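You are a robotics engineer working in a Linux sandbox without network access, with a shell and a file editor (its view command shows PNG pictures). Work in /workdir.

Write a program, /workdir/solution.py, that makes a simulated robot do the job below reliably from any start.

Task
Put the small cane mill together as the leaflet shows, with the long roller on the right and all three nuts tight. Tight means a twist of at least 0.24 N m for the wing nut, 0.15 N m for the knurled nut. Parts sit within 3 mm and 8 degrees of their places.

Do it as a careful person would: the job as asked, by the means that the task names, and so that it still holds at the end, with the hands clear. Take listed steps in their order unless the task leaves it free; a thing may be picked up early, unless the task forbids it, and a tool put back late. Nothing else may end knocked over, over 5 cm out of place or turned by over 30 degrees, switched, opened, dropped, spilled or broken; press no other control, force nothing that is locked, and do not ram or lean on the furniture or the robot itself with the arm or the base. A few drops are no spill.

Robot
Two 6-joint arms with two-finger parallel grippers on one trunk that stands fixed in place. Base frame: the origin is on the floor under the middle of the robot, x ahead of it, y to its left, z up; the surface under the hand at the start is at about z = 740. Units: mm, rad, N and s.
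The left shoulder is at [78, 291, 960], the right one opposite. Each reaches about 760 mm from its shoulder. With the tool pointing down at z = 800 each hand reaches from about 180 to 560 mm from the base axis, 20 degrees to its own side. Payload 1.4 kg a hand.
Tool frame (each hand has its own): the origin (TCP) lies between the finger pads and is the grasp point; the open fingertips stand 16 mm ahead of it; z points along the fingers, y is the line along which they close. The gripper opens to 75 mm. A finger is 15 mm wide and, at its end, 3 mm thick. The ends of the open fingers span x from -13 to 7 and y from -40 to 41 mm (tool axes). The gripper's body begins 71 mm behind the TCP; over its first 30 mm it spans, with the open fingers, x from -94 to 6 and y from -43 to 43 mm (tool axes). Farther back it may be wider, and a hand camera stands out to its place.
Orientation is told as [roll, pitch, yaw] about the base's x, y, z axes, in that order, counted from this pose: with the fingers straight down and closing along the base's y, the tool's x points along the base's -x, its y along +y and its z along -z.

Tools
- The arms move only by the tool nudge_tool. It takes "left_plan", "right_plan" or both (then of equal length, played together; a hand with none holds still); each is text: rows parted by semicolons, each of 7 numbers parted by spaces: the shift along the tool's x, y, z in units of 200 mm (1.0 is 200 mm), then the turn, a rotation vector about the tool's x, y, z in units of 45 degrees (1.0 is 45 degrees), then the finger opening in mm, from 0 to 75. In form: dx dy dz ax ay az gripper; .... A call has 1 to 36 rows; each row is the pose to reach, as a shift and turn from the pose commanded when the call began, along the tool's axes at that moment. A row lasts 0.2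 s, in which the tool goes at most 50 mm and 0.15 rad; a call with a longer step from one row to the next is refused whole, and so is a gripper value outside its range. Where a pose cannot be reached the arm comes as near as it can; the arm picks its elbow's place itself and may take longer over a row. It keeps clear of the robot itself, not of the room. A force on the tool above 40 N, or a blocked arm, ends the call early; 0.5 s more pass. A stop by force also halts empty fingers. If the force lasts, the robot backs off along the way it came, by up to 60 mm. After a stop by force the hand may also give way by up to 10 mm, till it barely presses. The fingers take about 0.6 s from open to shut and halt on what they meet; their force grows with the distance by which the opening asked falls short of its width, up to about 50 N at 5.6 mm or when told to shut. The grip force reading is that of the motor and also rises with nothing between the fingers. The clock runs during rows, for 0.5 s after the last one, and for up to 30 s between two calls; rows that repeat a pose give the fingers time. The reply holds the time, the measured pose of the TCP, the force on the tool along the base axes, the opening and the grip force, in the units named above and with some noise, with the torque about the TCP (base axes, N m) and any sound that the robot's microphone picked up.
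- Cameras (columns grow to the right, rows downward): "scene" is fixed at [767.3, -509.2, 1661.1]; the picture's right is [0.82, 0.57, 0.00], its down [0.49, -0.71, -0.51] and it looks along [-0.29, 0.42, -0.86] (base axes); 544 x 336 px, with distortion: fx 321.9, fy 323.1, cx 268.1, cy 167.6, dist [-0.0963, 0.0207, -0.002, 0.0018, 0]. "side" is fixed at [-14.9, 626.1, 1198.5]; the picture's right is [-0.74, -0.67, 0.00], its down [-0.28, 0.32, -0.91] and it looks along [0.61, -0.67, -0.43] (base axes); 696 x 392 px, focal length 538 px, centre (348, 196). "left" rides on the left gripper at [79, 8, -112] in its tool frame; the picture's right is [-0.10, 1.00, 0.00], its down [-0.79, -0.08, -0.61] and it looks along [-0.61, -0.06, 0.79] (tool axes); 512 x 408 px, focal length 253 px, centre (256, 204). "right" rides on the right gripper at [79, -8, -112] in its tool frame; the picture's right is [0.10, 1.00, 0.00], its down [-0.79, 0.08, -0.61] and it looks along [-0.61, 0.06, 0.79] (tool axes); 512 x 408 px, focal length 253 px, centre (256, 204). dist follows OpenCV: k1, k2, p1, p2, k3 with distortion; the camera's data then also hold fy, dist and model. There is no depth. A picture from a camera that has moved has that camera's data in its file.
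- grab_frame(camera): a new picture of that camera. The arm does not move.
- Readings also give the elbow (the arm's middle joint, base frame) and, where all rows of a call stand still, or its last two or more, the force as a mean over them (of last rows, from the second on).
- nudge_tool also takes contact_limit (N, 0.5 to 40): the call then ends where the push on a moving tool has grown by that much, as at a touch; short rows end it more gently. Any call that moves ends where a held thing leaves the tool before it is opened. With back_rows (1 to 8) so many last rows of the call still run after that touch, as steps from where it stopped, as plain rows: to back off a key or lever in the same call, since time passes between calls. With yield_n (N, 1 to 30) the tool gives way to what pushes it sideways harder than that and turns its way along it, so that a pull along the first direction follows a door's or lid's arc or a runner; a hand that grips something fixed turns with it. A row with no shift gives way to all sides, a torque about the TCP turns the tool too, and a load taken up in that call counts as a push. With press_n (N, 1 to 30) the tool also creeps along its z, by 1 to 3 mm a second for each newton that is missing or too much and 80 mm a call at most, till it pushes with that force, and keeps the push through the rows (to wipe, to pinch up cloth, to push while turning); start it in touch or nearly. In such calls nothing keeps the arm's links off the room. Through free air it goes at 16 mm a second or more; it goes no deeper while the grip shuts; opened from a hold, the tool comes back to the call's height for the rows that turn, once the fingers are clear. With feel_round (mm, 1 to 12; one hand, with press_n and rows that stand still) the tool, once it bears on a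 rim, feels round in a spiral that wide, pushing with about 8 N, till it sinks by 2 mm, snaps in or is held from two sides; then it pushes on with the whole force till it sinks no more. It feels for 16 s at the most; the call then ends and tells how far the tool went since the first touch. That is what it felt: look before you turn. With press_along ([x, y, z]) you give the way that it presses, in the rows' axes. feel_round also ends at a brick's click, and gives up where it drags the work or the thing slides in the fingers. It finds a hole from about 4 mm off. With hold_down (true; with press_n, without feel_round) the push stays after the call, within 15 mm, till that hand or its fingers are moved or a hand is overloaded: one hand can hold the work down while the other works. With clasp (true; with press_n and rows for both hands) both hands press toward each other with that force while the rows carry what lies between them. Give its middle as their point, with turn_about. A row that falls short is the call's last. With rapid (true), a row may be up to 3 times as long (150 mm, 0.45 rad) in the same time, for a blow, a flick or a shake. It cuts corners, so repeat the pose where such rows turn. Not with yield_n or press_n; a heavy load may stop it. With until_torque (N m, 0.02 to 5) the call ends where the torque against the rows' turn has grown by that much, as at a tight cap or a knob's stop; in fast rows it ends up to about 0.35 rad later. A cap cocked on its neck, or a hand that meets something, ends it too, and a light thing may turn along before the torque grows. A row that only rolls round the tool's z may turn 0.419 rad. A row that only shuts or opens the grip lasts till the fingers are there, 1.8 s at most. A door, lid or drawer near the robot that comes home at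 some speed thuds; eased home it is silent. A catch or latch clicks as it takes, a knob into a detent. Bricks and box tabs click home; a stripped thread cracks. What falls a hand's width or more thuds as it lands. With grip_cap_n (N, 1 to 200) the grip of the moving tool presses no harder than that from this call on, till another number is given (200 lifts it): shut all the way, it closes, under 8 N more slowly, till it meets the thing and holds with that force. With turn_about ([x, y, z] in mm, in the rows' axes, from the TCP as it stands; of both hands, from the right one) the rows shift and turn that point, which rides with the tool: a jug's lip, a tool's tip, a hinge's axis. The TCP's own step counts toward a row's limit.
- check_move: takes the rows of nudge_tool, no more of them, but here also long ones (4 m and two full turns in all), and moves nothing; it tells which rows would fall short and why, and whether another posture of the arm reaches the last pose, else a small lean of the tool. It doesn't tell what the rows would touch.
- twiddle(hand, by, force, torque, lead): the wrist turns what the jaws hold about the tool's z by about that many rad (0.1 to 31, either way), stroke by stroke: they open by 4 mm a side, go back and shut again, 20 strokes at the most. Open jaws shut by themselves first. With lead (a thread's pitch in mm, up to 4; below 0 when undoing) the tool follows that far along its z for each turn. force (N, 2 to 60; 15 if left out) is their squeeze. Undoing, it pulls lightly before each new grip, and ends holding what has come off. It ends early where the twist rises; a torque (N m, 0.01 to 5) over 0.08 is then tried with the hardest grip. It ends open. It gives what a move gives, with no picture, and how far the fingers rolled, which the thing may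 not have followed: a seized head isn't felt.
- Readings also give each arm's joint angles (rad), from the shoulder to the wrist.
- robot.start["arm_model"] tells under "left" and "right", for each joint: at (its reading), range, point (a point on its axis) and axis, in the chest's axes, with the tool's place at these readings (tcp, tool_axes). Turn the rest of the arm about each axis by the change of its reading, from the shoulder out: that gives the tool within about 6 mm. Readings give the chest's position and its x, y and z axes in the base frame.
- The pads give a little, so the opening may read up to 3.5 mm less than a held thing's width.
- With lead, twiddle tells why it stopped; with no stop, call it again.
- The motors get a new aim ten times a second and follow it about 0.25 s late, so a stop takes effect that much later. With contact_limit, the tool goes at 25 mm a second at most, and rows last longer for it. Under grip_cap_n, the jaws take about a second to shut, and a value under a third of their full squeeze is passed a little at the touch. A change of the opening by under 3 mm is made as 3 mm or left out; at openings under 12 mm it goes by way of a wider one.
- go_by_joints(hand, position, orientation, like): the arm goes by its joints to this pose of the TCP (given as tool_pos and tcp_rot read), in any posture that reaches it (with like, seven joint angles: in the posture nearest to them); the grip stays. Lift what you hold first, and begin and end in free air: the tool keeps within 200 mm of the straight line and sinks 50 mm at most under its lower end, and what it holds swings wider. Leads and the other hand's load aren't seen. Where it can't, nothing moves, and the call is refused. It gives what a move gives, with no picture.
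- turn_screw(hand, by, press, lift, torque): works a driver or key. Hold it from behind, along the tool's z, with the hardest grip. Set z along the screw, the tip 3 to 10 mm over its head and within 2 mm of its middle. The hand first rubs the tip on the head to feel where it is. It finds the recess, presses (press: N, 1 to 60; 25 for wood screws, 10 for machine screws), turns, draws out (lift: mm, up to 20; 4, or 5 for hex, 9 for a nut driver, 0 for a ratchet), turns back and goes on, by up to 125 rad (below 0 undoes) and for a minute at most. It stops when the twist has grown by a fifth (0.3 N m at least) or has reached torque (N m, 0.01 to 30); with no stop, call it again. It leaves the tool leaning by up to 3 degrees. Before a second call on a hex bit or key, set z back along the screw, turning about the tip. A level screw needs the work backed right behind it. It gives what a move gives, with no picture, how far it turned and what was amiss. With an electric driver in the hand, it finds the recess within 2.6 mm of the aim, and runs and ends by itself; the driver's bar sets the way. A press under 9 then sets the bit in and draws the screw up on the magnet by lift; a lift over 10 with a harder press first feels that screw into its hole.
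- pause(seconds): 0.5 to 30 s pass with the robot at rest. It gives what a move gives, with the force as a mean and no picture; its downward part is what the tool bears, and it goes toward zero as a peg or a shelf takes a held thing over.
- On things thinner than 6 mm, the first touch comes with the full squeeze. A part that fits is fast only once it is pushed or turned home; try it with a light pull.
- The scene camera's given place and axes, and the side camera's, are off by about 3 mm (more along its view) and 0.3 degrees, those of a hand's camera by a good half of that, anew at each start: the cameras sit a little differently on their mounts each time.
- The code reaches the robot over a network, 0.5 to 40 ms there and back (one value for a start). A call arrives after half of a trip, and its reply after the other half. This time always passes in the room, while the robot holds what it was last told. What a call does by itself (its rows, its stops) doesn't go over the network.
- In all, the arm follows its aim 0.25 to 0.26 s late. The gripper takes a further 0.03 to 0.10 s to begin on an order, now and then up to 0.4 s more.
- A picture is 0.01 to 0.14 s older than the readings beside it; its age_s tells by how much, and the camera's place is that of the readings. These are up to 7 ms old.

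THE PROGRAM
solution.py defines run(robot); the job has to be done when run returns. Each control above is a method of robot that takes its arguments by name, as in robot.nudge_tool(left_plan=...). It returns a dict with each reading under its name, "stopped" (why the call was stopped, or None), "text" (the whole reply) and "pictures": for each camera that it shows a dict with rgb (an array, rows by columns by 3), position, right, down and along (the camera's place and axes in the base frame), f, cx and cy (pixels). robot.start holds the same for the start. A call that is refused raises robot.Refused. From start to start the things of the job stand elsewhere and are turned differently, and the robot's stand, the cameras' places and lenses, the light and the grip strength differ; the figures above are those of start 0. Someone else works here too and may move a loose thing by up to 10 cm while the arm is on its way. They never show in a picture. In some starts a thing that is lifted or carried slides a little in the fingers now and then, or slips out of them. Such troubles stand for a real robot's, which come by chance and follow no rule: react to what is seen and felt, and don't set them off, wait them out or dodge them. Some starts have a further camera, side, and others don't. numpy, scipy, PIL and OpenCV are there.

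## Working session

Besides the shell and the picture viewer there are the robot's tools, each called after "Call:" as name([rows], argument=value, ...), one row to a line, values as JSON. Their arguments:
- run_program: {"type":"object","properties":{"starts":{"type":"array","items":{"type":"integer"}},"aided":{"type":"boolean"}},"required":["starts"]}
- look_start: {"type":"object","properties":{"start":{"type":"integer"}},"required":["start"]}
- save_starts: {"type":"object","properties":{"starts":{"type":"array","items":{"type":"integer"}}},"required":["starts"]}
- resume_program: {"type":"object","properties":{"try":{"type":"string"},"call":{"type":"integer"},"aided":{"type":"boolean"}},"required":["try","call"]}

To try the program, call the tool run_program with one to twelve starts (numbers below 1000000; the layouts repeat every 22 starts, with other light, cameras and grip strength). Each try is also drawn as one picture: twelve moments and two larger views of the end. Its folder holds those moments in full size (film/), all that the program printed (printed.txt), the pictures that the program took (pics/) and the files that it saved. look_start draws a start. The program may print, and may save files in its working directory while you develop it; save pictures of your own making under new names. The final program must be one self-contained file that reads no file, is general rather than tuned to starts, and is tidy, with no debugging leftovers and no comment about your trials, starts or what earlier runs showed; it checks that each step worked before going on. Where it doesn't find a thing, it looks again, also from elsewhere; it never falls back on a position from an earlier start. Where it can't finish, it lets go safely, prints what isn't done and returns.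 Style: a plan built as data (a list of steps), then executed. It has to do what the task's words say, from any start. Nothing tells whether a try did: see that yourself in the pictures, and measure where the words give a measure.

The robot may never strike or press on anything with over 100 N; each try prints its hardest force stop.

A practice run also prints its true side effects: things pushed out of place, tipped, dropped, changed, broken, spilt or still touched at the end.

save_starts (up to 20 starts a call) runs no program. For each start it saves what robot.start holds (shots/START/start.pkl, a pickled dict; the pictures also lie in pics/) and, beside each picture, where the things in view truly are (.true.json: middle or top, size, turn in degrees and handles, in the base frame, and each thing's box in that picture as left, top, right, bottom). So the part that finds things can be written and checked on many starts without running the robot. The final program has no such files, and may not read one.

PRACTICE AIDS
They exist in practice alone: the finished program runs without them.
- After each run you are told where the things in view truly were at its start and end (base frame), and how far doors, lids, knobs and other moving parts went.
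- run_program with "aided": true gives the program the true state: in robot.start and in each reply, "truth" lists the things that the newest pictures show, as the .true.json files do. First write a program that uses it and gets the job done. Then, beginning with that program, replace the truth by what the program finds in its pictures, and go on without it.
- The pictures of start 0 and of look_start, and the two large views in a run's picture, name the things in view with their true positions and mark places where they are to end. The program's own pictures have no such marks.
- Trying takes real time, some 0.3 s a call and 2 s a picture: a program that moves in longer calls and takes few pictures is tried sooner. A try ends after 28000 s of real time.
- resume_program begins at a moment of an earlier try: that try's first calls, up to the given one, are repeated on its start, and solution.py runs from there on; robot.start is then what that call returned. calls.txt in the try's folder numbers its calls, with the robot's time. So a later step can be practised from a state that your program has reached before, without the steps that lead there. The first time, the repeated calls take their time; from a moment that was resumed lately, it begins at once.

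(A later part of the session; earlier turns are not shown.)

Call:
run_program(starts=[2,3,4], aided=true)

```text
start 2: the program ran to its end; ended at 674 s after 258 calls; force stops 0; side effects: none; picture: runs/034_start2/film.png
truly, at the start (base frame, mm): brass bush middle [446.0, 17.0, 750.0], turned -67.0 degrees; short roller middle [642.0, 193.0, 799.0], turned -87.0 degrees; mill gear middle [627.0, -189.0, 749.0], turned -100.0 degrees; brass bush middle [547.0, 159.0, 750.0], turned -82.0 degrees; long roller middle [646.0, 121.0, 811.0], turned -87.0 degrees; mill gear middle [615.0, -278.0, 749.0], turned -91.0 degrees; bridge plate middle [471.0, 197.0, 757.0], turned -97.0 degrees; mill crank middle [533.0, -265.0, 770.0], turned -85.0 degrees; drain strainer middle [560.0, 289.0, 755.0], turned -106.0 degrees; wing nut middle [445.0, -175.0, 750.0], turned -55.0 degrees; wing nut middle [394.0, -233.0, 750.0], turned 7.0 degrees; knurled nut middle [567.0, -366.0, 747.0], turned -97.0 degrees; bridge rest middle [471.0, 197.0, 746.0], turned -97.0 degrees; drilled block middle [644.0, 157.0, 751.0], turned -87.0 degrees
truly, at the end (base frame, mm): brass bush middle [446.0, 17.0, 750.0], turned -67.0 degrees; short roller middle [642.0, 193.0, 799.0], turned -87.0 degrees; mill gear middle [627.0, -189.0, 749.0], turned -100.0 degrees; brass bush middle [547.0, 159.0, 750.0], turned -82.0 degrees; long roller middle [646.0, 121.0, 811.0], turned -87.0 degrees; mill gear middle [615.0, -278.0, 749.0], turned -91.0 degrees; bridge plate middle [471.0, 197.0, 757.0], turned -97.0 degrees; mill crank middle [533.0, -265.0, 770.0], turned -85.0 degrees; drain strainer middle [560.0, 289.0, 755.0], turned -106.0 degrees; wing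 nut middle [445.0, -175.0, 750.0], turned -55.0 degrees; wing nut middle [394.0, -233.0, 750.0], turned 7.0 degrees; knurled nut middle [567.0, -366.0, 747.0], turned -97.0 degrees; bridge rest middle [471.0, 197.0, 746.0], turned -97.0 degrees; drilled block middle [644.0, 157.0, 751.0], turned -87.0 degrees
0.72 A sd [1.7 0.5 1.7] mean [-2.   0.2 -0.3] jsd [ 1.1  5.1 12.7  7.   1.4  1.8]
0.72 B sd [1.1 1.3 1.2] mean [-1.4 -0.1 -1.9] jsd [ 2.4 10.  17.4  8.9  1.4  2.3]
0.72 C sd [1.1 0.4 2.8] mean [-2.8  0.6 -1.7] jsd [ 1.   5.7 13.6  7.9  2.1  1.7]
0.72 D sd [2.  1.1 3.6] mean [-2.4 -1.7 -6.3] jsd [ 2.1 12.1 17.5  9.   1.9  2.9]
0.72 E sd [2.5 0.7 3.3] mean [-2.7 -0.4 -3.8] jsd [ 1.7 12.1 26.5 10.6  2.3  1.7]
0.72 F sd [1.7 0.3 3.7] mean [-2.4  0.3  0.6] jsd [ 0.6  6.9 13.6  6.   1.3  1.2]
0.72 G sd [0.5 0.7 1. ] mean [-2.9  0.2 -3.4] jsd [ 1.6  5.6 12.   9.2  1.8  1.5]
0.95 A sd [0.6 0.8 1.1] mean [-2.  -0.1  1. ] jsd [1.7 4.7 8.2 5.1 1.3 2.1]
0.95 B sd [1.2 0.8 1.8] mean [-1.7  0.1 -1.3] jsd [ 1.6  5.  10.8  6.1  1.6  1.9]
0.95 C sd [0.8 0.5 1.8] mean [-1.9  0.9 -1.2] jsd [1.3 3.8 5.1 2.9 1.7 1.9]
0.95 D sd [1.  1.2 0.8] mean [-3.2 -0.6 -4.3] jsd [ 2.3  6.2 12.7  9.3  2.7  2.3]
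0.95 E sd [1.  1.1 3.2] mean [-2.9  0.4 -3. ] jsd [2.2 7.2 8.  4.1 1.5 2.3]
0.95 F sd [0.4 0.7 1.9] mean [-1.8  0.1 -0.3] jsd [1.5 4.  3.5 2.2 1.6 1.6]
0.95 G sd [0.8 0.8 0.7] mean [-2.2  1.1 -1.8] jsd [ 1.4  4.8 10.   5.6  2.   2. ]
1.25 A sd [1.1 0.7 1.8] mean [-1.7  0.8 -2.1] jsd [1.5 5.  6.8 4.4 1.4 2.5]
1.25 B sd [1.3 0.8 1.4] mean [-1.6 -0.2 -0.7] jsd [ 1.8  6.2 11.5  6.8  1.6  2.3]
1.25 C sd [1.  0.5 0.8] mean [-1.   0.9  0.1] jsd [1.4 5.6 7.3 3.  1.8 2. ]
1.25 D sd [1.4 1.2 1.8] mean [-1.7  0.9 -3.9] jsd [ 3.   6.6 12.5  7.7  3.4  3.5]
1.25 E sd [0.5 1.7 1.6] mean [-1.   1.2 -1.7] jsd [3.7 4.3 6.3 6.5 2.3 3. ]
1.25 F sd [1.1 1.  1. ] mean [-0.9  0.9  0.1] jsd [1.9 4.9 9.4 5.2 0.8 1.1]
1.25 G sd [1.  0.9 1.3] mean [-1.6  1.8 -3. ] jsd [1.9 3.9 8.  4.9 1.7 1.9]
1.9 A sd [0.7 0.7 1. ] mean [-0.7  1.3 -0.7] jsd [2.1 2.3 4.4 3.9 1.8 2.6]
1.9 B sd [1.4 0.5 1.3] mean [-0.8  1.4 -1.1] jsd [1.7 4.7 5.4 3.5 2.1 2.8]
1.9 C sd [0.9 0.6 0.8] mean [-0.5  0.2 -0.1] jsd [2.1 3.9 4.8 3.2 2.7 2.1]
1.9 D sd [0.9 0.7 1.5] mean [-1.6  1.  -3.3] jsd [2.3 2.5 5.2 3.8 2.3 3. ]
1.9 E sd [1.5 1.2 1.1] mean [-1.  -0.  -2.1] jsd [3.5 6.6 5.7 2.8 2.6 3. ]
1.9 F sd [0.7 0.6 1.1] mean [-1.3  0.9  0.2] jsd [1.8 2.3 4.1 2.6 1.4 1.5]
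1.9 G sd [1.1 0.7 1.3] mean [-1.6  0.9 -2.3] jsd [1.8 3.8 6.8 5.2 1.6 1.1]

start 3: the program ran to its end; ended at 675 s after 258 calls; force stops 0; side effects: none; picture: runs/034_start3/film.png
truly, at the start (base frame, mm): brass bush middle [538.0, 106.0, 750.0], turned -71.0 degrees; short roller middle [629.0, 177.0, 799.0], turned -78.0 degrees; mill gear middle [605.0, -232.0, 749.0], turned -114.0 degrees; brass bush middle [461.0, 175.0, 750.0], turned -69.0 degrees; long roller middle [643.0, 106.0, 811.0], turned -78.0 degrees; mill gear middle [618.0, -325.0, 749.0], turned -107.0 degrees; bridge plate middle [365.0, 88.0, 757.0], turned -80.0 degrees; mill crank middle [526.0, -249.0, 770.0], turned -86.0 degrees; drain strainer middle [434.0, 251.0, 755.0], turned -107.0 degrees; wing nut middle [422.0, -111.0, 750.0], turned -32.0 degrees; wing nut middle [423.0, -227.0, 750.0], turned 16.0 degrees; knurled nut middle [442.0, -341.0, 747.0], turned -77.0 degrees
truly, at the end (base frame, mm): brass bush middle [538.0, 106.0, 750.0], turned -71.0 degrees; short roller middle [629.0, 177.0, 799.0], turned -78.0 degrees; mill gear middle [605.0, -232.0, 749.0], turned -114.0 degrees; brass bush middle [461.0, 175.0, 750.0], turned -69.0 degrees; long roller middle [643.0, 106.0, 811.0], turned -78.0 degrees; mill gear middle [618.0, -325.0, 749.0], turned -107.0 degrees; bridge plate middle [365.0, 88.0, 757.0], turned -80.0 degrees; mill crank middle [526.0, -249.0, 770.0], turned -86.0 degrees; drain strainer middle [434.0, 251.0, 755.0], turned -107.0 degrees; wing nut middle [422.0, -111.0, 750.0], turned -32.0 degrees; wing nut middle [423.0, -227.0, 750.0], turned 16.0 degrees; knurled nut middle [442.0, -341.0, 747.0], turned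 -77.0 degrees; bridge rest middle [365.0, 88.0, 746.0], turned -80.0 degrees; cane mill leaflet middle [823.0, -64.0, 873.0], turned -96.0 degrees; drilled block middle [636.0, 141.0, 751.0], turned -78.0 degrees
0.72 A sd [0.8 0.5 3.5] mean [-2.6  0.9 -2. ] jsd [0.9 9.  8.5 6.2 2.1 1.5]
0.72 B sd [0.9 0.6 2.5] mean [-2.   0.9 -3.3] jsd [ 1.1  6.7 13.1  7.5  1.1  2.4]
0.72 C sd [1.3 0.6 2.3] mean [-2.7  0.  -2.2] jsd [ 0.7  6.4 14.7  8.5  2.5  1. ]
0.72 D sd [2.2 1.1 3.2] mean [-2.8  0.3 -3.7] jsd [ 2.4  6.9 11.6  8.1  2.5  2.4]
0.72 E sd [1.  0.9 2.8] mean [-3.1  0.3 -1.1] jsd [ 1.7  9.8 14.1  9.5  1.8  2.2]
0.72 F sd [1.  0.6 1.6] mean [-2.3  0.4  0.5] jsd [ 1.1  5.7 13.7  8.   1.3  1.5]
0.72 G sd [1.1 1.2 2. ] mean [-3.2  0.4 -4.3] jsd [ 2.4  8.2 19.2 10.3  2.1  2.2]
0.95 A sd [0.8 0.6 0.9] mean [-1.8  0.1  0.5] jsd [1.  4.1 7.1 4.4 1.8 1.1]
0.95 B sd [1.2 0.7 1.1] mean [-2.8  0.3 -1.3] jsd [1.4 5.2 8.4 4.6 1.5 1.8]
0.95 C sd [0.5 0.4 1.7] mean [-2.  -0.1 -0.3] jsd [1.  3.3 7.2 5.6 1.7 1. ]
0.95 D sd [0.9 1.  1.5] mean [-1.9  0.3 -4.6] jsd [2.  5.5 9.2 6.4 2.7 3.1]
0.95 E sd [1.4 1.1 3.6] mean [-2.  -0.  -1.6] jsd [2.3 8.1 8.7 5.2 3.  1.5]
0.95 F sd [0.5 0.4 1.4] mean [-1.9 -0.3  0.1] jsd [0.9 3.5 3.7 3.4 1.3 2.9]
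0.95 G sd [1.  0.9 1.2] mean [-2.9 -0.1 -2.4] jsd [1.5 5.2 8.8 6.  1.8 1.6]
1.25 A sd [0.6 0.8 0.5] mean [-1.3  0.   0.9] jsd [1.2 2.5 4.9 3.5 1.7 1.6]
1.25 B sd [0.7 0.7 0.7] mean [-2.6  0.1 -0.8] jsd [1.4 2.9 6.  4.  1.3 2.2]
1.25 C sd [1.  0.5 1.2] mean [-2.4 -0.1 -0.6] jsd [1.2 3.2 6.  2.9 1.8 1.9]
1.25 D sd [1.3 0.8 1.5] mean [-2.8  0.2 -4. ] jsd [ 1.6  5.5 11.   6.   2.3  2.2]
1.25 E sd [0.5 0.8 1.3] mean [-2.5  0.1 -0.8] jsd [1.  4.1 3.7 4.  2.2 1.4]
1.25 F sd [0.3 0.8 0.8] mean [-2.1  0.3  0.6] jsd [2.  2.8 3.4 3.8 2.3 3. ]
1.25 G sd [1.  0.9 1.3] mean [-2.5  0.4 -2.2] jsd [1.8 3.  7.5 5.4 2.3 2. ]
1.9 A sd [0.4 0.9 0.9] mean [-1.5  0.3  0.6] jsd [2.4 2.  2.1 2.9 2.6 3.2]
1.9 B sd [0.6 0.3 0.3] mean [-2.   0.4 -0.7] jsd [1.  2.5 2.6 2.7 1.9 2. ]
1.9 C sd [0.8 0.6 1.2] mean [-1.6 -0.2  0. ] jsd [1.6 2.9 4.8 3.3 3.9 1.8]
1.9 D sd [0.7 0.6 1. ] mean [-1.9 -0.2 -2.5] jsd [2.  2.4 5.  4.  2.2 2.3]
1.9 E sd [0.8 1.1 0.8] mean [-1.7 -0.1 -0.6] jsd [3.3 4.6 4.  2.7 2.8 3.8]
1.9 F sd [0.6 0.4 0.6] mean [-1.2  0.   0.4] jsd [1.2 2.8 2.4 2.2 1.3 1.5]
1.9 G sd [0.4 0.8 1. ] mean [-2.4  0.2 -1.9] jsd [2.1 2.4 4.1 4.2 1.9 2.7]

start 4: the program ran to its end; ended at 669 s after 258 calls; force stops 0; side effects: none; picture: runs/034_start4/film.png
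truly, at the start (base frame, mm): brass bush middle [427.0, -4.0, 750.0], turned -93.0 degrees; short roller middle [628.0, 160.0, 799.0], turned -60.0 degrees; mill gear middle [707.0, -191.0, 749.0], turned -82.0 degrees; brass bush middle [520.0, 128.0, 750.0], turned -102.0 degrees; long roller middle [664.0, 97.0, 811.0], turned -60.0 degrees; mill gear middle [624.0, -318.0, 749.0], turned -90.0 degrees; bridge plate middle [401.0, 178.0, 757.0], turned -115.0 degrees; mill crank middle [530.0, -259.0, 770.0], turned -91.0 degrees; drain strainer middle [544.0, 234.0, 755.0], turned -95.0 degrees; wing nut middle [472.0, -211.0, 750.0], turned -9.0 degrees; wing nut middle [413.0, -324.0, 750.0], turned 16.0 degrees; knurled nut middle [434.0, -380.0, 747.0], turned -122.0 degrees; bridge rest middle [401.0, 178.0, 746.0], turned -115.0 degrees
truly, at the end (base frame, mm): brass bush middle [427.0, -4.0, 750.0], turned -93.0 degrees; short roller middle [628.0, 160.0, 799.0], turned -60.0 degrees; mill gear middle [707.0, -191.0, 749.0], turned -82.0 degrees; brass bush middle [520.0, 128.0, 750.0], turned -102.0 degrees; long roller middle [664.0, 97.0, 811.0], turned -60.0 degrees; mill gear middle [624.0, -318.0, 749.0], turned -90.0 degrees; bridge plate middle [401.0, 178.0, 757.0], turned -115.0 degrees; mill crank middle [530.0, -259.0, 770.0], turned -91.0 degrees; drain strainer middle [544.0, 234.0, 755.0], turned -95.0 degrees; wing nut middle [472.0, -211.0, 750.0], turned -9.0 degrees; wing nut middle [413.0, -324.0, 750.0], turned 16.0 degrees; knurled nut middle [434.0, -380.0, 747.0], turned -122.0 degrees; bridge rest middle [401.0, 178.0, 746.0], turned -115.0 degrees; drilled block middle [646.0, 128.0, 751.0], turned -60.0 degrees
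0.72 A sd [1.2 0.5 3.4] mean [-2.1 -0.9 -4.2] jsd [1.1 5.2 7.4 5.7 2.2 2.2]
0.72 B sd [0.7 0.6 0.6] mean [-1.6 -1.  -2.8] jsd [ 1.1  7.1 14.2  8.9  1.3  1.9]
0.72 C sd [1.5 0.9 2.4] mean [-2.1 -0.1 -2.4] jsd [1.3 3.7 8.5 3.8 2.1 2.8]
0.72 D sd [1.8 1.  2.1] mean [-2.7 -0.2 -5.1] jsd [ 1.8 12.  23.4 12.8  1.8  2.1]
0.72 E sd [0.6 0.4 2. ] mean [-2.3 -0.6 -2.7] jsd [1.1 5.4 7.2 6.7 2.2 1.9]
0.72 F sd [1.7 0.4 4.5] mean [-2.2 -0.9 -1.8] jsd [1.  5.7 8.7 4.  1.5 1.5]
0.72 G sd [0.8 0.4 1.7] mean [-3.  -0.6 -4.2] jsd [0.8 3.4 6.  3.  0.7 1.7]
0.95 A sd [0.6 0.5 0.8] mean [-1.8 -0.7 -0.6] jsd [1.1 4.5 8.7 5.7 1.3 1.2]
0.95 B sd [0.7 0.5 1.1] mean [-2.3 -0.5 -2.5] jsd [0.8 3.5 8.1 5.  2.  1.5]
0.95 C sd [1.2 0.7 2.2] mean [-1.7  0.1 -0.2] jsd [1.4 2.2 6.6 4.3 1.9 1.8]
0.95 D sd [1.2 0.9 0.7] mean [-2.2 -0.3 -6.5] jsd [ 1.8  6.3 10.2  4.2  1.7  2.4]
0.95 E sd [1.  0.5 1.3] mean [-2.5 -0.6 -3.2] jsd [1.  5.6 9.5 6.6 1.5 1.7]
0.95 F sd [0.5 0.4 0.4] mean [-1.7 -0.2 -1.1] jsd [0.8 3.8 7.  4.9 1.8 1. ]
0.95 G sd [0.8 0.6 1.2] mean [-1.7 -0.1 -3.8] jsd [1.1 4.  9.4 5.5 0.9 1.6]
1.25 A sd [0.9 0.5 0.9] mean [-1.1 -0.6 -0.5] jsd [1.  4.  7.2 5.5 1.6 2.1]
1.25 B sd [0.7 0.3 0.8] mean [-2.1 -0.3 -1.8] jsd [0.8 2.6 6.3 4.2 1.5 1.7]
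1.25 C sd [0.8 0.4 0.8] mean [-2.1  0.2 -1.4] jsd [1.4 2.2 4.8 3.  2.7 1.9]
1.25 D sd [1.5 0.9 1.7] mean [-2.5  0.5 -5.9] jsd [2.2 5.4 9.7 5.9 1.9 2.4]
1.25 E sd [0.8 0.9 1.1] mean [-1.1 -0.2 -2.3] jsd [2.2 4.6 6.7 4.5 2.1 1.5]
1.25 F sd [0.3 0.3 0.6] mean [-1.  -0.3 -1.1] jsd [0.6 1.9 2.8 3.2 1.6 0.5]
1.25 G sd [1.1 0.6 0.7] mean [-2.8  0.2 -4.6] jsd [1.2 3.6 6.  3.4 1.5 1.7]
1.9 A sd [0.6 0.3 0.9] mean [-1.2  0.2 -1.6] jsd [0.7 2.7 2.3 3.  1.5 1.6]
1.9 B sd [0.7 0.5 0.8] mean [-1.2  0.6 -1.7] jsd [1.4 2.  4.8 4.2 1.4 1.5]
1.9 C sd [0.5 0.4 0.7] mean [-1.4  0.4 -1.8] jsd [1.6 2.2 2.8 3.5 2.5 2.5]
1.9 D sd [0.6 0.6 0.8] mean [-1.4  0.5 -5.2] jsd [1.9 2.4 3.3 3.6 1.8 1.8]
1.9 E sd [1.2 1.  0.5] mean [-2.1  0.7 -2.7] jsd [2.3 4.2 4.8 2.1 2.3 1.9]
1.9 F sd [0.7 0.5 0.5] mean [-1.2 -0.1 -1.3] jsd [1.3 2.1 2.9 2.6 1.7 2.1]
1.9 G sd [0.8 0.3 1.1] mean [-2.2 -0.3 -4. ] jsd [1.  3.  4.4 3.  0.9 1.3]
```

```bash
cd /workdir && ls && wc -l src/*.py
```

```text
Cs.pkl
__pycache__
build.py
cal.pkl
cal1.py
cal2.py
col1.py
data.py
det1.py
det2.py
det3.py
det4.py
dev.py
err1.py
err2.py
err3.py
fing.py
fing2.py
full.py
grip1.py
harness.py
init_base.py
kin.py
kin0.py
lg.sh
mill.py
mills.pkl
mills.py
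models.py
old
ov.py
pics
plan1.py
proto.py
rob.py
runs
shots
show.py
showcal.py
slides.py
solution.py
src
start0
sub.py
t1.py
t2.py
t3.py
t4.py
t5.py
tr.py
v
vis.py
   29 src/00_head.py
  141 src/10_geometry.py
  278 src/20_shapes.py
  207 src/30_sight.py
   99 src/40_belief.py
  228 src/50_arm.py
  265 src/60_world.py
  167 src/70_routes.py
  118 src/75_grips.py
  161 src/80_handling.py
  123 src/85_fitting.py
  141 src/90_nuts.py
  108 src/95_plan.py
 2065 total
```

```bash
cd /workdir && cat src/00_head.py src/10_geometry.py src/50_arm.py
```

```text
"""Assemble the small cane mill with two soft arms and their hand cameras.

The arms' readings are several millimetres and degrees off, so everything is placed by sight:
edge models of the mill, its parts and the fingers are fitted to the hand cameras' pictures, and
one Kalman filter holds where the things and the hands are.  The job itself is the list PLAN at
the end of this file.  Units are mm, rad, N and s; torques are in N m.
"""
import itertools
from collections import namedtuple

import cv2
import numpy as np
from scipy.optimize import linear_sum_assignment
from scipy.spatial import ConvexHull
from scipy.spatial.transform import Rotation

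TABLE = 740.0
UP = np.array([0.0, 0.0, 1.0])
FINGERS_DOWN = np.diag([-1.0, 1.0, -1.0])
NIB = np.array([1.5, 0, 15.8])
SHOULDER = np.eye(6)[1]
QUARTER = np.pi / 2
DEG = np.pi / 180


class Trouble(Exception):
    """A step did not work out."""


# ---------------------------------------------------------------------------------- geometry

def rot(vector):
    return cv2.Rodrigues(np.array(vector, float))[0]


def rotvec(R):
    return Rotation.from_matrix(R[:3, :3]).as_rotvec()


def rot_z(angle):
    return rot([0, 0, angle])


def pose(position=(0, 0, 0), R=np.eye(3)):
    T = np.eye(4)
    T[:3, :3], T[:3, 3] = R, position
    return T


def flat_pose(x=0.0, y=0.0, z=0.0, yaw=0.0):
    return pose((x, y, z), rot_z(yaw))


def inverse(T):
    return pose(-T[:3, :3].T @ T[:3, 3], T[:3, :3].T)


def apply(T, points):
    return np.asarray(points) @ T[:3, :3].T + T[:3, 3]


def shifted(T, shift):
    return pose(T[:3, 3] + shift, T[:3, :3])


def swung(T, centre, angle):
    """The pose turned about the upright axis through the centre."""
    return flat_pose(*centre, angle) @ shifted(T, -centre)


def upright(T):
    return flat_pose(*T[:3, 3], yaw_of(T))


def between(A, B, share):
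    """The pose that lies this share of the way from A to B."""
    turn = rotvec(B[:3, :3] @ A[:3, :3].T)
    return pose(A[:3, 3] + share * (B[:3, 3] - A[:3, 3]), rot(share * turn) @ A[:3, :3])


def unit(v):
    return v / np.maximum(np.linalg.norm(v, axis=-1, keepdims=True), 1e-9)


def wrap(angle, period=2 * np.pi):
    return (angle + period / 2) % period - period / 2


def yaw_of(T):
    return np.arctan2(T[1, 0] - T[0, 1], T[0, 0] + T[1, 1])


def lean_of(T):
    return np.arccos(np.clip(T[2, 2], -1, 1))


def heading_of(T):
    return np.arctan2(-T[0, 1], T[1, 1])


def twists(axes, points):
    """Columns (velocity at the origin, spin) of turns about these axes through these points."""
    return np.vstack([np.cross(points, axes).T, np.transpose(axes)])


def adjoint(T):
    """Maps a small shift and turn in T's own axes to a twist in the base frame."""
    return np.hstack([np.vstack([T[:3, :3], np.zeros((3, 3))]), twists(T[:3, :3].T, T[:3, 3])])


def tool_axes(heading, tilt):
    """The tool pointing down, then tilted so that the fingers lead towards this heading."""
    return rot_z(heading) @ rot([0, -tilt, 0]) @ FINGERS_DOWN


class Linkage:
    """Kinematics of one arm, in closed form."""

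    LOW = np.array([-2.583, -1.535, 0.035, -1.535, 0.035, -2.059])
    HIGH = np.array([3.019, 2.059, 3.054, 1.535, 3.106, 2.059])
    UPPER, FORE, WRIST, TOOL = 264.0, np.array([245.0, 0, 60]), 74.0, np.array([-44, 0, -166.3])

    def __init__(self, side):
        self.sign = 1.0 if side == 'right' else -1.0
        self.foot = np.array([60.0, -300 * self.sign, 960])

    def chain(self, q):
        """The tool's pose, and a point on each joint's axis and that axis."""
        s = self.sign
        turret = rot_z(s * q[0])
        upper, fore, wrist = (turret @ rot([0, a, 0]) for a in np.cumsum(q[1:4] - [0, QUARTER, QUARTER]))
        shoulder = self.foot + 20 * turret[:, 0]
        elbow = shoulder + self.UPPER * upper[:, 2]
        pitch = elbow + fore @ self.FORE
        centre = pitch - self.WRIST * wrist[:, 2]
        hand = wrist @ rot([s * (QUARTER - q[4]), 0, 0]) @ rot_z(-s * q[5])
        points = np.array([self.foot, shoulder, elbow, pitch, centre, centre])
        axes = np.array([s * UP, *[turret[:, 1]] * 3, -s * wrist[:, 0], -s * hand[:, 2]])
        return pose(centre + hand @ self.TOOL, hand @ FINGERS_DOWN), points, axes

    def forward(self, q):
        return self.chain(q)[0]

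    def jacobian(self, q, point):
        """How this point, carried by the tool, shifts and how the tool turns with each joint."""
        _, points, axes = self.chain(q)
        return np.vstack([np.cross(axes, point - points).T, axes.T])

    def solve(self, T):
        """Joint angles for a tool pose; the elbow comes out straight where it is out of reach."""
        s = self.sign
        hand = T[:3, :3] @ FINGERS_DOWN
        centre = T[:3, 3] - hand @ self.TOOL - self.foot
        bearing = np.arctan2(centre[1], centre[0])
        M = rot_z(-bearing) @ hand
        pitch = np.arctan2(M[0, 2], M[2, 2])
        out = np.hypot(*centre[:2]) - 20 + self.WRIST * np.sin(pitch)
        up = centre[2] + self.WRIST * np.cos(pitch)
        a, b = self.UPPER, np.linalg.norm(self.FORE)
        bend = np.arccos(np.clip((out ** 2 + up ** 2 - a * a - b * b) / (2 * a * b), -1, 1))
        shoulder = np.arctan2(out, up) - np.arctan2(b * np.sin(bend), a + b * np.cos(bend))
        elbow = bend + np.arctan2(self.FORE[2], self.FORE[0])
        return np.array([s * bearing, shoulder, elbow, pitch - shoulder - elbow + np.pi,
                         QUARTER + s * np.arcsin(np.clip(M[1, 2], -1, 1)), -s * np.arctan2(M[1, 0], M[1, 1])])

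    def room(self, q):
        """How far the joints are from their ends and from a stretched elbow."""
        return min((q - self.LOW).min(), (self.HIGH - q).min(), q[2] - 0.5)


# -------------------------------------------------------------------------------------- arms

class Arm(Frame):
    """One arm: moves it in spite of its soft, sticky joints, and estimates where its tool truly is.

    The true pose is the read one with constant joint offsets, a misplaced foot, and a stray
    error that changes with the posture.
    """

    STIFFNESS = np.array([80.0, 80, 80, 10, 10, 10])
    FRICTION = np.array([0.007, 0.013, 0.016, 0.017, 0.017, 0.014])
    SAG = np.array([0, -0.004, -0.003, 0, 0, 0])
    FLEX = 1 / 12
    STRAY = np.array([4, 4, 4, 0.008, 0.008, 0.008])
    RUN_UP = np.array([0.011, -0.02, -0.018, 0.038, 0.028, 0.025])
    JOINTS = [0, 1, 3, 4, 5, 6]

    def __init__(self, robot, belief, side):
        self.robot, self.belief, self.side, self.linkage = robot, belief, side, Linkage(side)
        self.errors = np.zeros(18)
        self.slot = belief.enrol(self, [*[0.02] * 3, *[0.045] * 3, *[8] * 3, *[0.01] * 3, *self.STRAY])
        self.held, self.width, self.origin, self.weight = None, 0.0, None, 0.0
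        self.trail, self.doubt, self.eased_at = np.zeros(6), np.zeros((7, 7)), np.zeros(6)
        self.fingers = [Thing(belief, kind, self) for kind in ('finger -', 'finger +')]
        self.parts = [*self.fingers, Thing(belief, 'palm', self), Thing(belief, 'camera', self)]
        self.read(robot.start)
        self.aim, self.seen_at, self.seen_lead, self.grip = self.q, self.q, 0, self.opening
        data = robot.start['pictures'][side]
        axes = Rotation.from_matrix(np.transpose([data['right'], data['down'], data['along']])).as_matrix()
        mount = inverse(self.linkage.forward(self.q)) @ pose(data['position'], axes)
        self.camera = Frame(belief, self, mount, [1.8] * 3 + [0.003] * 3)

    def read(self, reply):
        def value(name):
            return np.array(reply[f'{self.side}_{name}'], float)

        axes = Rotation.from_euler('xyz', value('tcp_rot')).as_matrix() @ FINGERS_DOWN
        self.q = self.linkage.solve(pose(value('tool_pos'), axes))
        self.opening, self.force, self.moment = float(value('opening')), value('force'), value('moment')
        for finger, side in zip(self.fingers, both(0.5)):
            finger.local = pose((0, side * self.opening, 0))

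    # where the tool truly is

    def fade(self, q):
        """How much of the stray error that was last seen still holds at this posture."""
        return np.exp(-np.linalg.norm(q - self.seen_at) ** 2 / 2)

    def true_pose(self, q):
        offsets, foot, stray = self.errors.reshape(3, 6)
        T, stray = self.linkage.forward(q + offsets), stray * self.fade(q)
        position = T[:3, 3] + foot[:3] + np.cross(foot[3:], T[:3, 3] - self.linkage.foot) + stray[:3]
        return pose(position, rot(foot[3:] + stray[3:]) @ T[:3, :3])

    @property
    def bent(self):
        """The joint angles with the links' flexing taken off."""
        return self.q - self.FLEX * (self.aim - self.q)

    @property
    def pose(self):
        return self.true_pose(self.bent)

    def jacobian(self):
        T, points, axes = self.linkage.chain(self.q + self.errors[:6])
        J = np.zeros((6, Belief.SIZE))
        J[:, self.slot] = np.hstack([twists(axes, points), adjoint(pose(self.linkage.foot)), adjoint(pose(T[:3, 3]))])
        return J

    def correct(self, change):
        self.errors = self.errors + change

    def catch_up(self):
        """Lets the stray error grow uncertain by the way that the arm has gone since."""
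        slot, fade = slice(self.slot.stop - 6, self.slot.stop), self.fade(self.bent)
        self.errors[12:] *= fade
        self.belief.transform(slot, fade * np.eye(Belief.SIZE)[slot])
        change = 2 * np.linalg.norm(self.bent - self.seen_at) + 3 * np.linalg.norm(self.aim - self.q - self.seen_lead)
        self.belief.loosen(slot, self.STRAY * min(1.2, 0.08 + change))
        self.seen_at, self.seen_lead = self.bent, self.aim - self.q

    def posture(self, T):
        """The joint angles to be read when the tool truly stands at this pose."""
        asked = T
        for _ in range(3):
            q = self.linkage.solve(asked) - self.errors[:6]
            asked = self.linkage.forward(q + self.errors[:6]) @ inverse(self.true_pose(q)) @ T
        return self.linkage.solve(asked) - self.errors[:6]

    # moving

    def effort(self, force=(0, 0, 0), torque=(0, 0, 0), point=None, q=None):
        """How far the joints' aims must lead for the tool to exert this force and torque."""
        q = self.q if q is None else q
        J = self.linkage.jacobian(q, self.linkage.forward(q)[:3, 3] + (0 if point is None else point - self.position))
        return (J[:3].T @ force / 1000 + J[3:].T @ torque) / self.STIFFNESS

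    def send(self, aims, grips=None, **options):
        """Plays the joint aims as rows, with one opening for all or one for each; tells why it was stopped."""
        rows, last = [], self.aim
        for aim, grip in zip(aims, np.broadcast_to(self.grip if grips is None else grips, len(aims))):
            step = difference(self.linkage.forward(last), self.linkage.forward(aim))
            count = int(max(np.linalg.norm(step[:3]) / 42, np.linalg.norm(step[3:]) / 0.14)) + 1
            rows.extend((row, np.clip(grip, 0, 75)) for row in np.linspace(last, aim, count + 1)[1:])
            last = aim
        for first in range(0, len(rows), 36):
            start, batch = self.linkage.forward(self.aim), rows[first:first + 36]
            steps = (np.r_[difference(start, self.linkage.forward(aim)) / np.repeat([200, np.pi / 4], 3), grip]
                     for aim, grip in batch)
            plan = ';'.join(' '.join(f'{value:.6f}' for value in step) for step in steps)
            reply = self.robot.nudge_tool(**{self.side + '_plan': plan}, **options)
            self.aim, self.grip = batch[-1]
            self.read(reply)
            if reply['stopped'] or any('out of reach' in key for key in reply):
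                self.jump(self.q)
                return reply['stopped'] or 'out of reach'
        return None

    def jump(self, q):
        """Goes by the joints, which also makes the commanded pose known again."""
        T, like = self.linkage.forward(q), np.zeros(7)
        like[self.JOINTS], self.aim = q, q
        angles = Rotation.from_matrix(T[:3, :3] @ FINGERS_DOWN).as_euler('xyz')
        self.read(self.robot.go_by_joints(hand=self.side, position=T[:3, 3].tolist(), orientation=angles.tolist(),
                                          like=like.tolist()))

    def lead(self, q, way):
        """The aim that drags the joints through this posture, each in its way from -1 to 1."""
        load = self.effort(self.weight * UP, q=q)
        friction = self.FRICTION + 0.15 * abs(load) + 3 * abs(self.effort(UP, q=q)) * SHOULDER
        return q + self.SAG + load + way * friction

    def leads(self, postures, push=0):
        """The aims that take the joints from the first posture through the others, pushing down with this force."""
        ways = np.clip(np.diff(postures, axis=0) / 0.001, -1, 1)
        return [self.lead(q, way) + self.effort(-push * UP, q=q) for q, way in zip(postures[1:], ways)]

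    def move(self, aims, grips=None):
        stop = self.send(aims, grips)
        if stop:
            raise Trouble(f'the {self.side} arm was stopped: {stop}')

    def follow(self, postures):
        """Goes through the postures, one for each row, and comes to rest with slack joints."""
        aims = self.leads([self.q, *postures])
        self.move(aims + aims[-1:] + [self.lead(postures[-1], 0)])

    def drag(self, poses, push=0, **options):
        """Goes from the first true pose through the others and stays tense; tells why it was stopped."""
        aims = self.leads([self.posture(T) for T in poses], push)
        return self.send(aims + aims[-1:], **options)

    def line(self, start, goal, pace):
        """Postures along the straight way between two true poses, this many millimetres apart."""
        step = difference(start, goal)
        count = int(max(np.linalg.norm(step[:3]), 280 * np.linalg.norm(step[3:])) / pace) + 2
        return [self.posture(between(start, goal, share)) for share in np.linspace(0, 1, count + 1)[1:]]

    def glide(self, goal, pace=6):
        self.follow(self.line(self.pose, goal, pace))

    def lift(self, height):
        """Goes straight up by at least about this much."""
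        goal, sag = shifted(self.pose, height * UP), 0
        for _ in range(3):
            self.glide(shifted(goal, sag * UP), 4)
            sag += goal[2, 3] - self.position[2]
            if goal[2, 3] - self.position[2] < 6:
                return
        raise Trouble(f'the {self.side} hand does not come up')

    def bear(self, weight):
        """Takes a load on or off."""
        self.weight = weight
        self.doubt[6], self.doubt[:, 6] = 0, 0
        self.doubt[6, 6] = (0.2 * weight) ** 2

    def slack(self):
        """The aim at which the joints push on nothing."""
        return self.lead(self.bent + self.FLEX * (self.lead(self.q, 0) - self.q), 0)

    def relax(self):
        for _ in range(1 + (abs(self.aim - self.slack()).max() > 0.08)):
            self.move(np.linspace(self.aim, self.slack(), 3)[1:])

    def swoop(self, point):
        """How a point in the hand moves for each millimetre that the shoulder alone raises it, and that turn."""
        way = self.linkage.jacobian(self.q, point - self.position + self.linkage.forward(self.q)[:3, 3])[:3, 1]
        return way / way[2], SHOULDER / way[2]

    def dip(self, depth, point):
        """Lowers a point in the hand by the shoulder alone, so that no other joint slips."""
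        start = self.aim + self.lead(self.q, SHOULDER) - self.lead(self.q, 0)
        aims = list(np.linspace(start, start - depth * self.swoop(point)[1], int(depth / 2) + 2))
        self.move(aims + aims[-1:])

    def press(self, force, point):
        """Pushes straight down at this point, then goes slack."""
        aim = self.lead(self.q, SHOULDER) + self.effort(-force * UP, point=point)
        self.send([*np.linspace(self.aim, aim, 3 + int(force / 8))[1:], aim, aim])
        self.relax()

    def ease(self, goal):
        """Comes down on a true pose precisely: from a little above, every joint always turning the same way."""
        q = self.posture(goal)
        q = q + self.FLEX * (self.lead(q, 0) - q)
        back = self.RUN_UP.copy()
        J = self.linkage.jacobian(q, goal[:3, 3])[:2]
        back[4] *= -np.sign(J[:, 4] @ J[:, 0])
        way = -np.sign(back)
        start = [self.lead(each, np.sign(q + back - self.q)) for each in np.linspace(self.q, q + back, 3)[1:]]
        final = [self.lead(q + share * back, way) + self.trail for share in (1, 0.5, 0)]
        self.move(start + start[-1:] + final + final[-1:] * 3 + [self.lead(q, 0)])
        self.adapt(q)

    def adapt(self, q):
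        """Learns from how far an easing missed this posture how the joints trail and what the load weighs."""
        self.doubt[:6, :6] += np.eye(6) * min(0.006, 0.0012 + 0.01 * np.linalg.norm(q - self.eased_at)) ** 2
        causes = np.c_[np.eye(6), self.effort(UP)]
        gain = self.doubt @ causes.T @ np.linalg.inv(causes @ self.doubt @ causes.T + 0.002 ** 2 * np.eye(6))
        change = gain @ np.clip(q - self.q, -0.025, 0.025)
        self.trail, self.weight = np.clip(self.trail + change[:6], -0.02, 0.02), self.weight + change[6]
        self.doubt, self.eased_at = self.doubt - gain @ causes @ self.doubt, q

        self.move([self.aim] * 2, opening)
```

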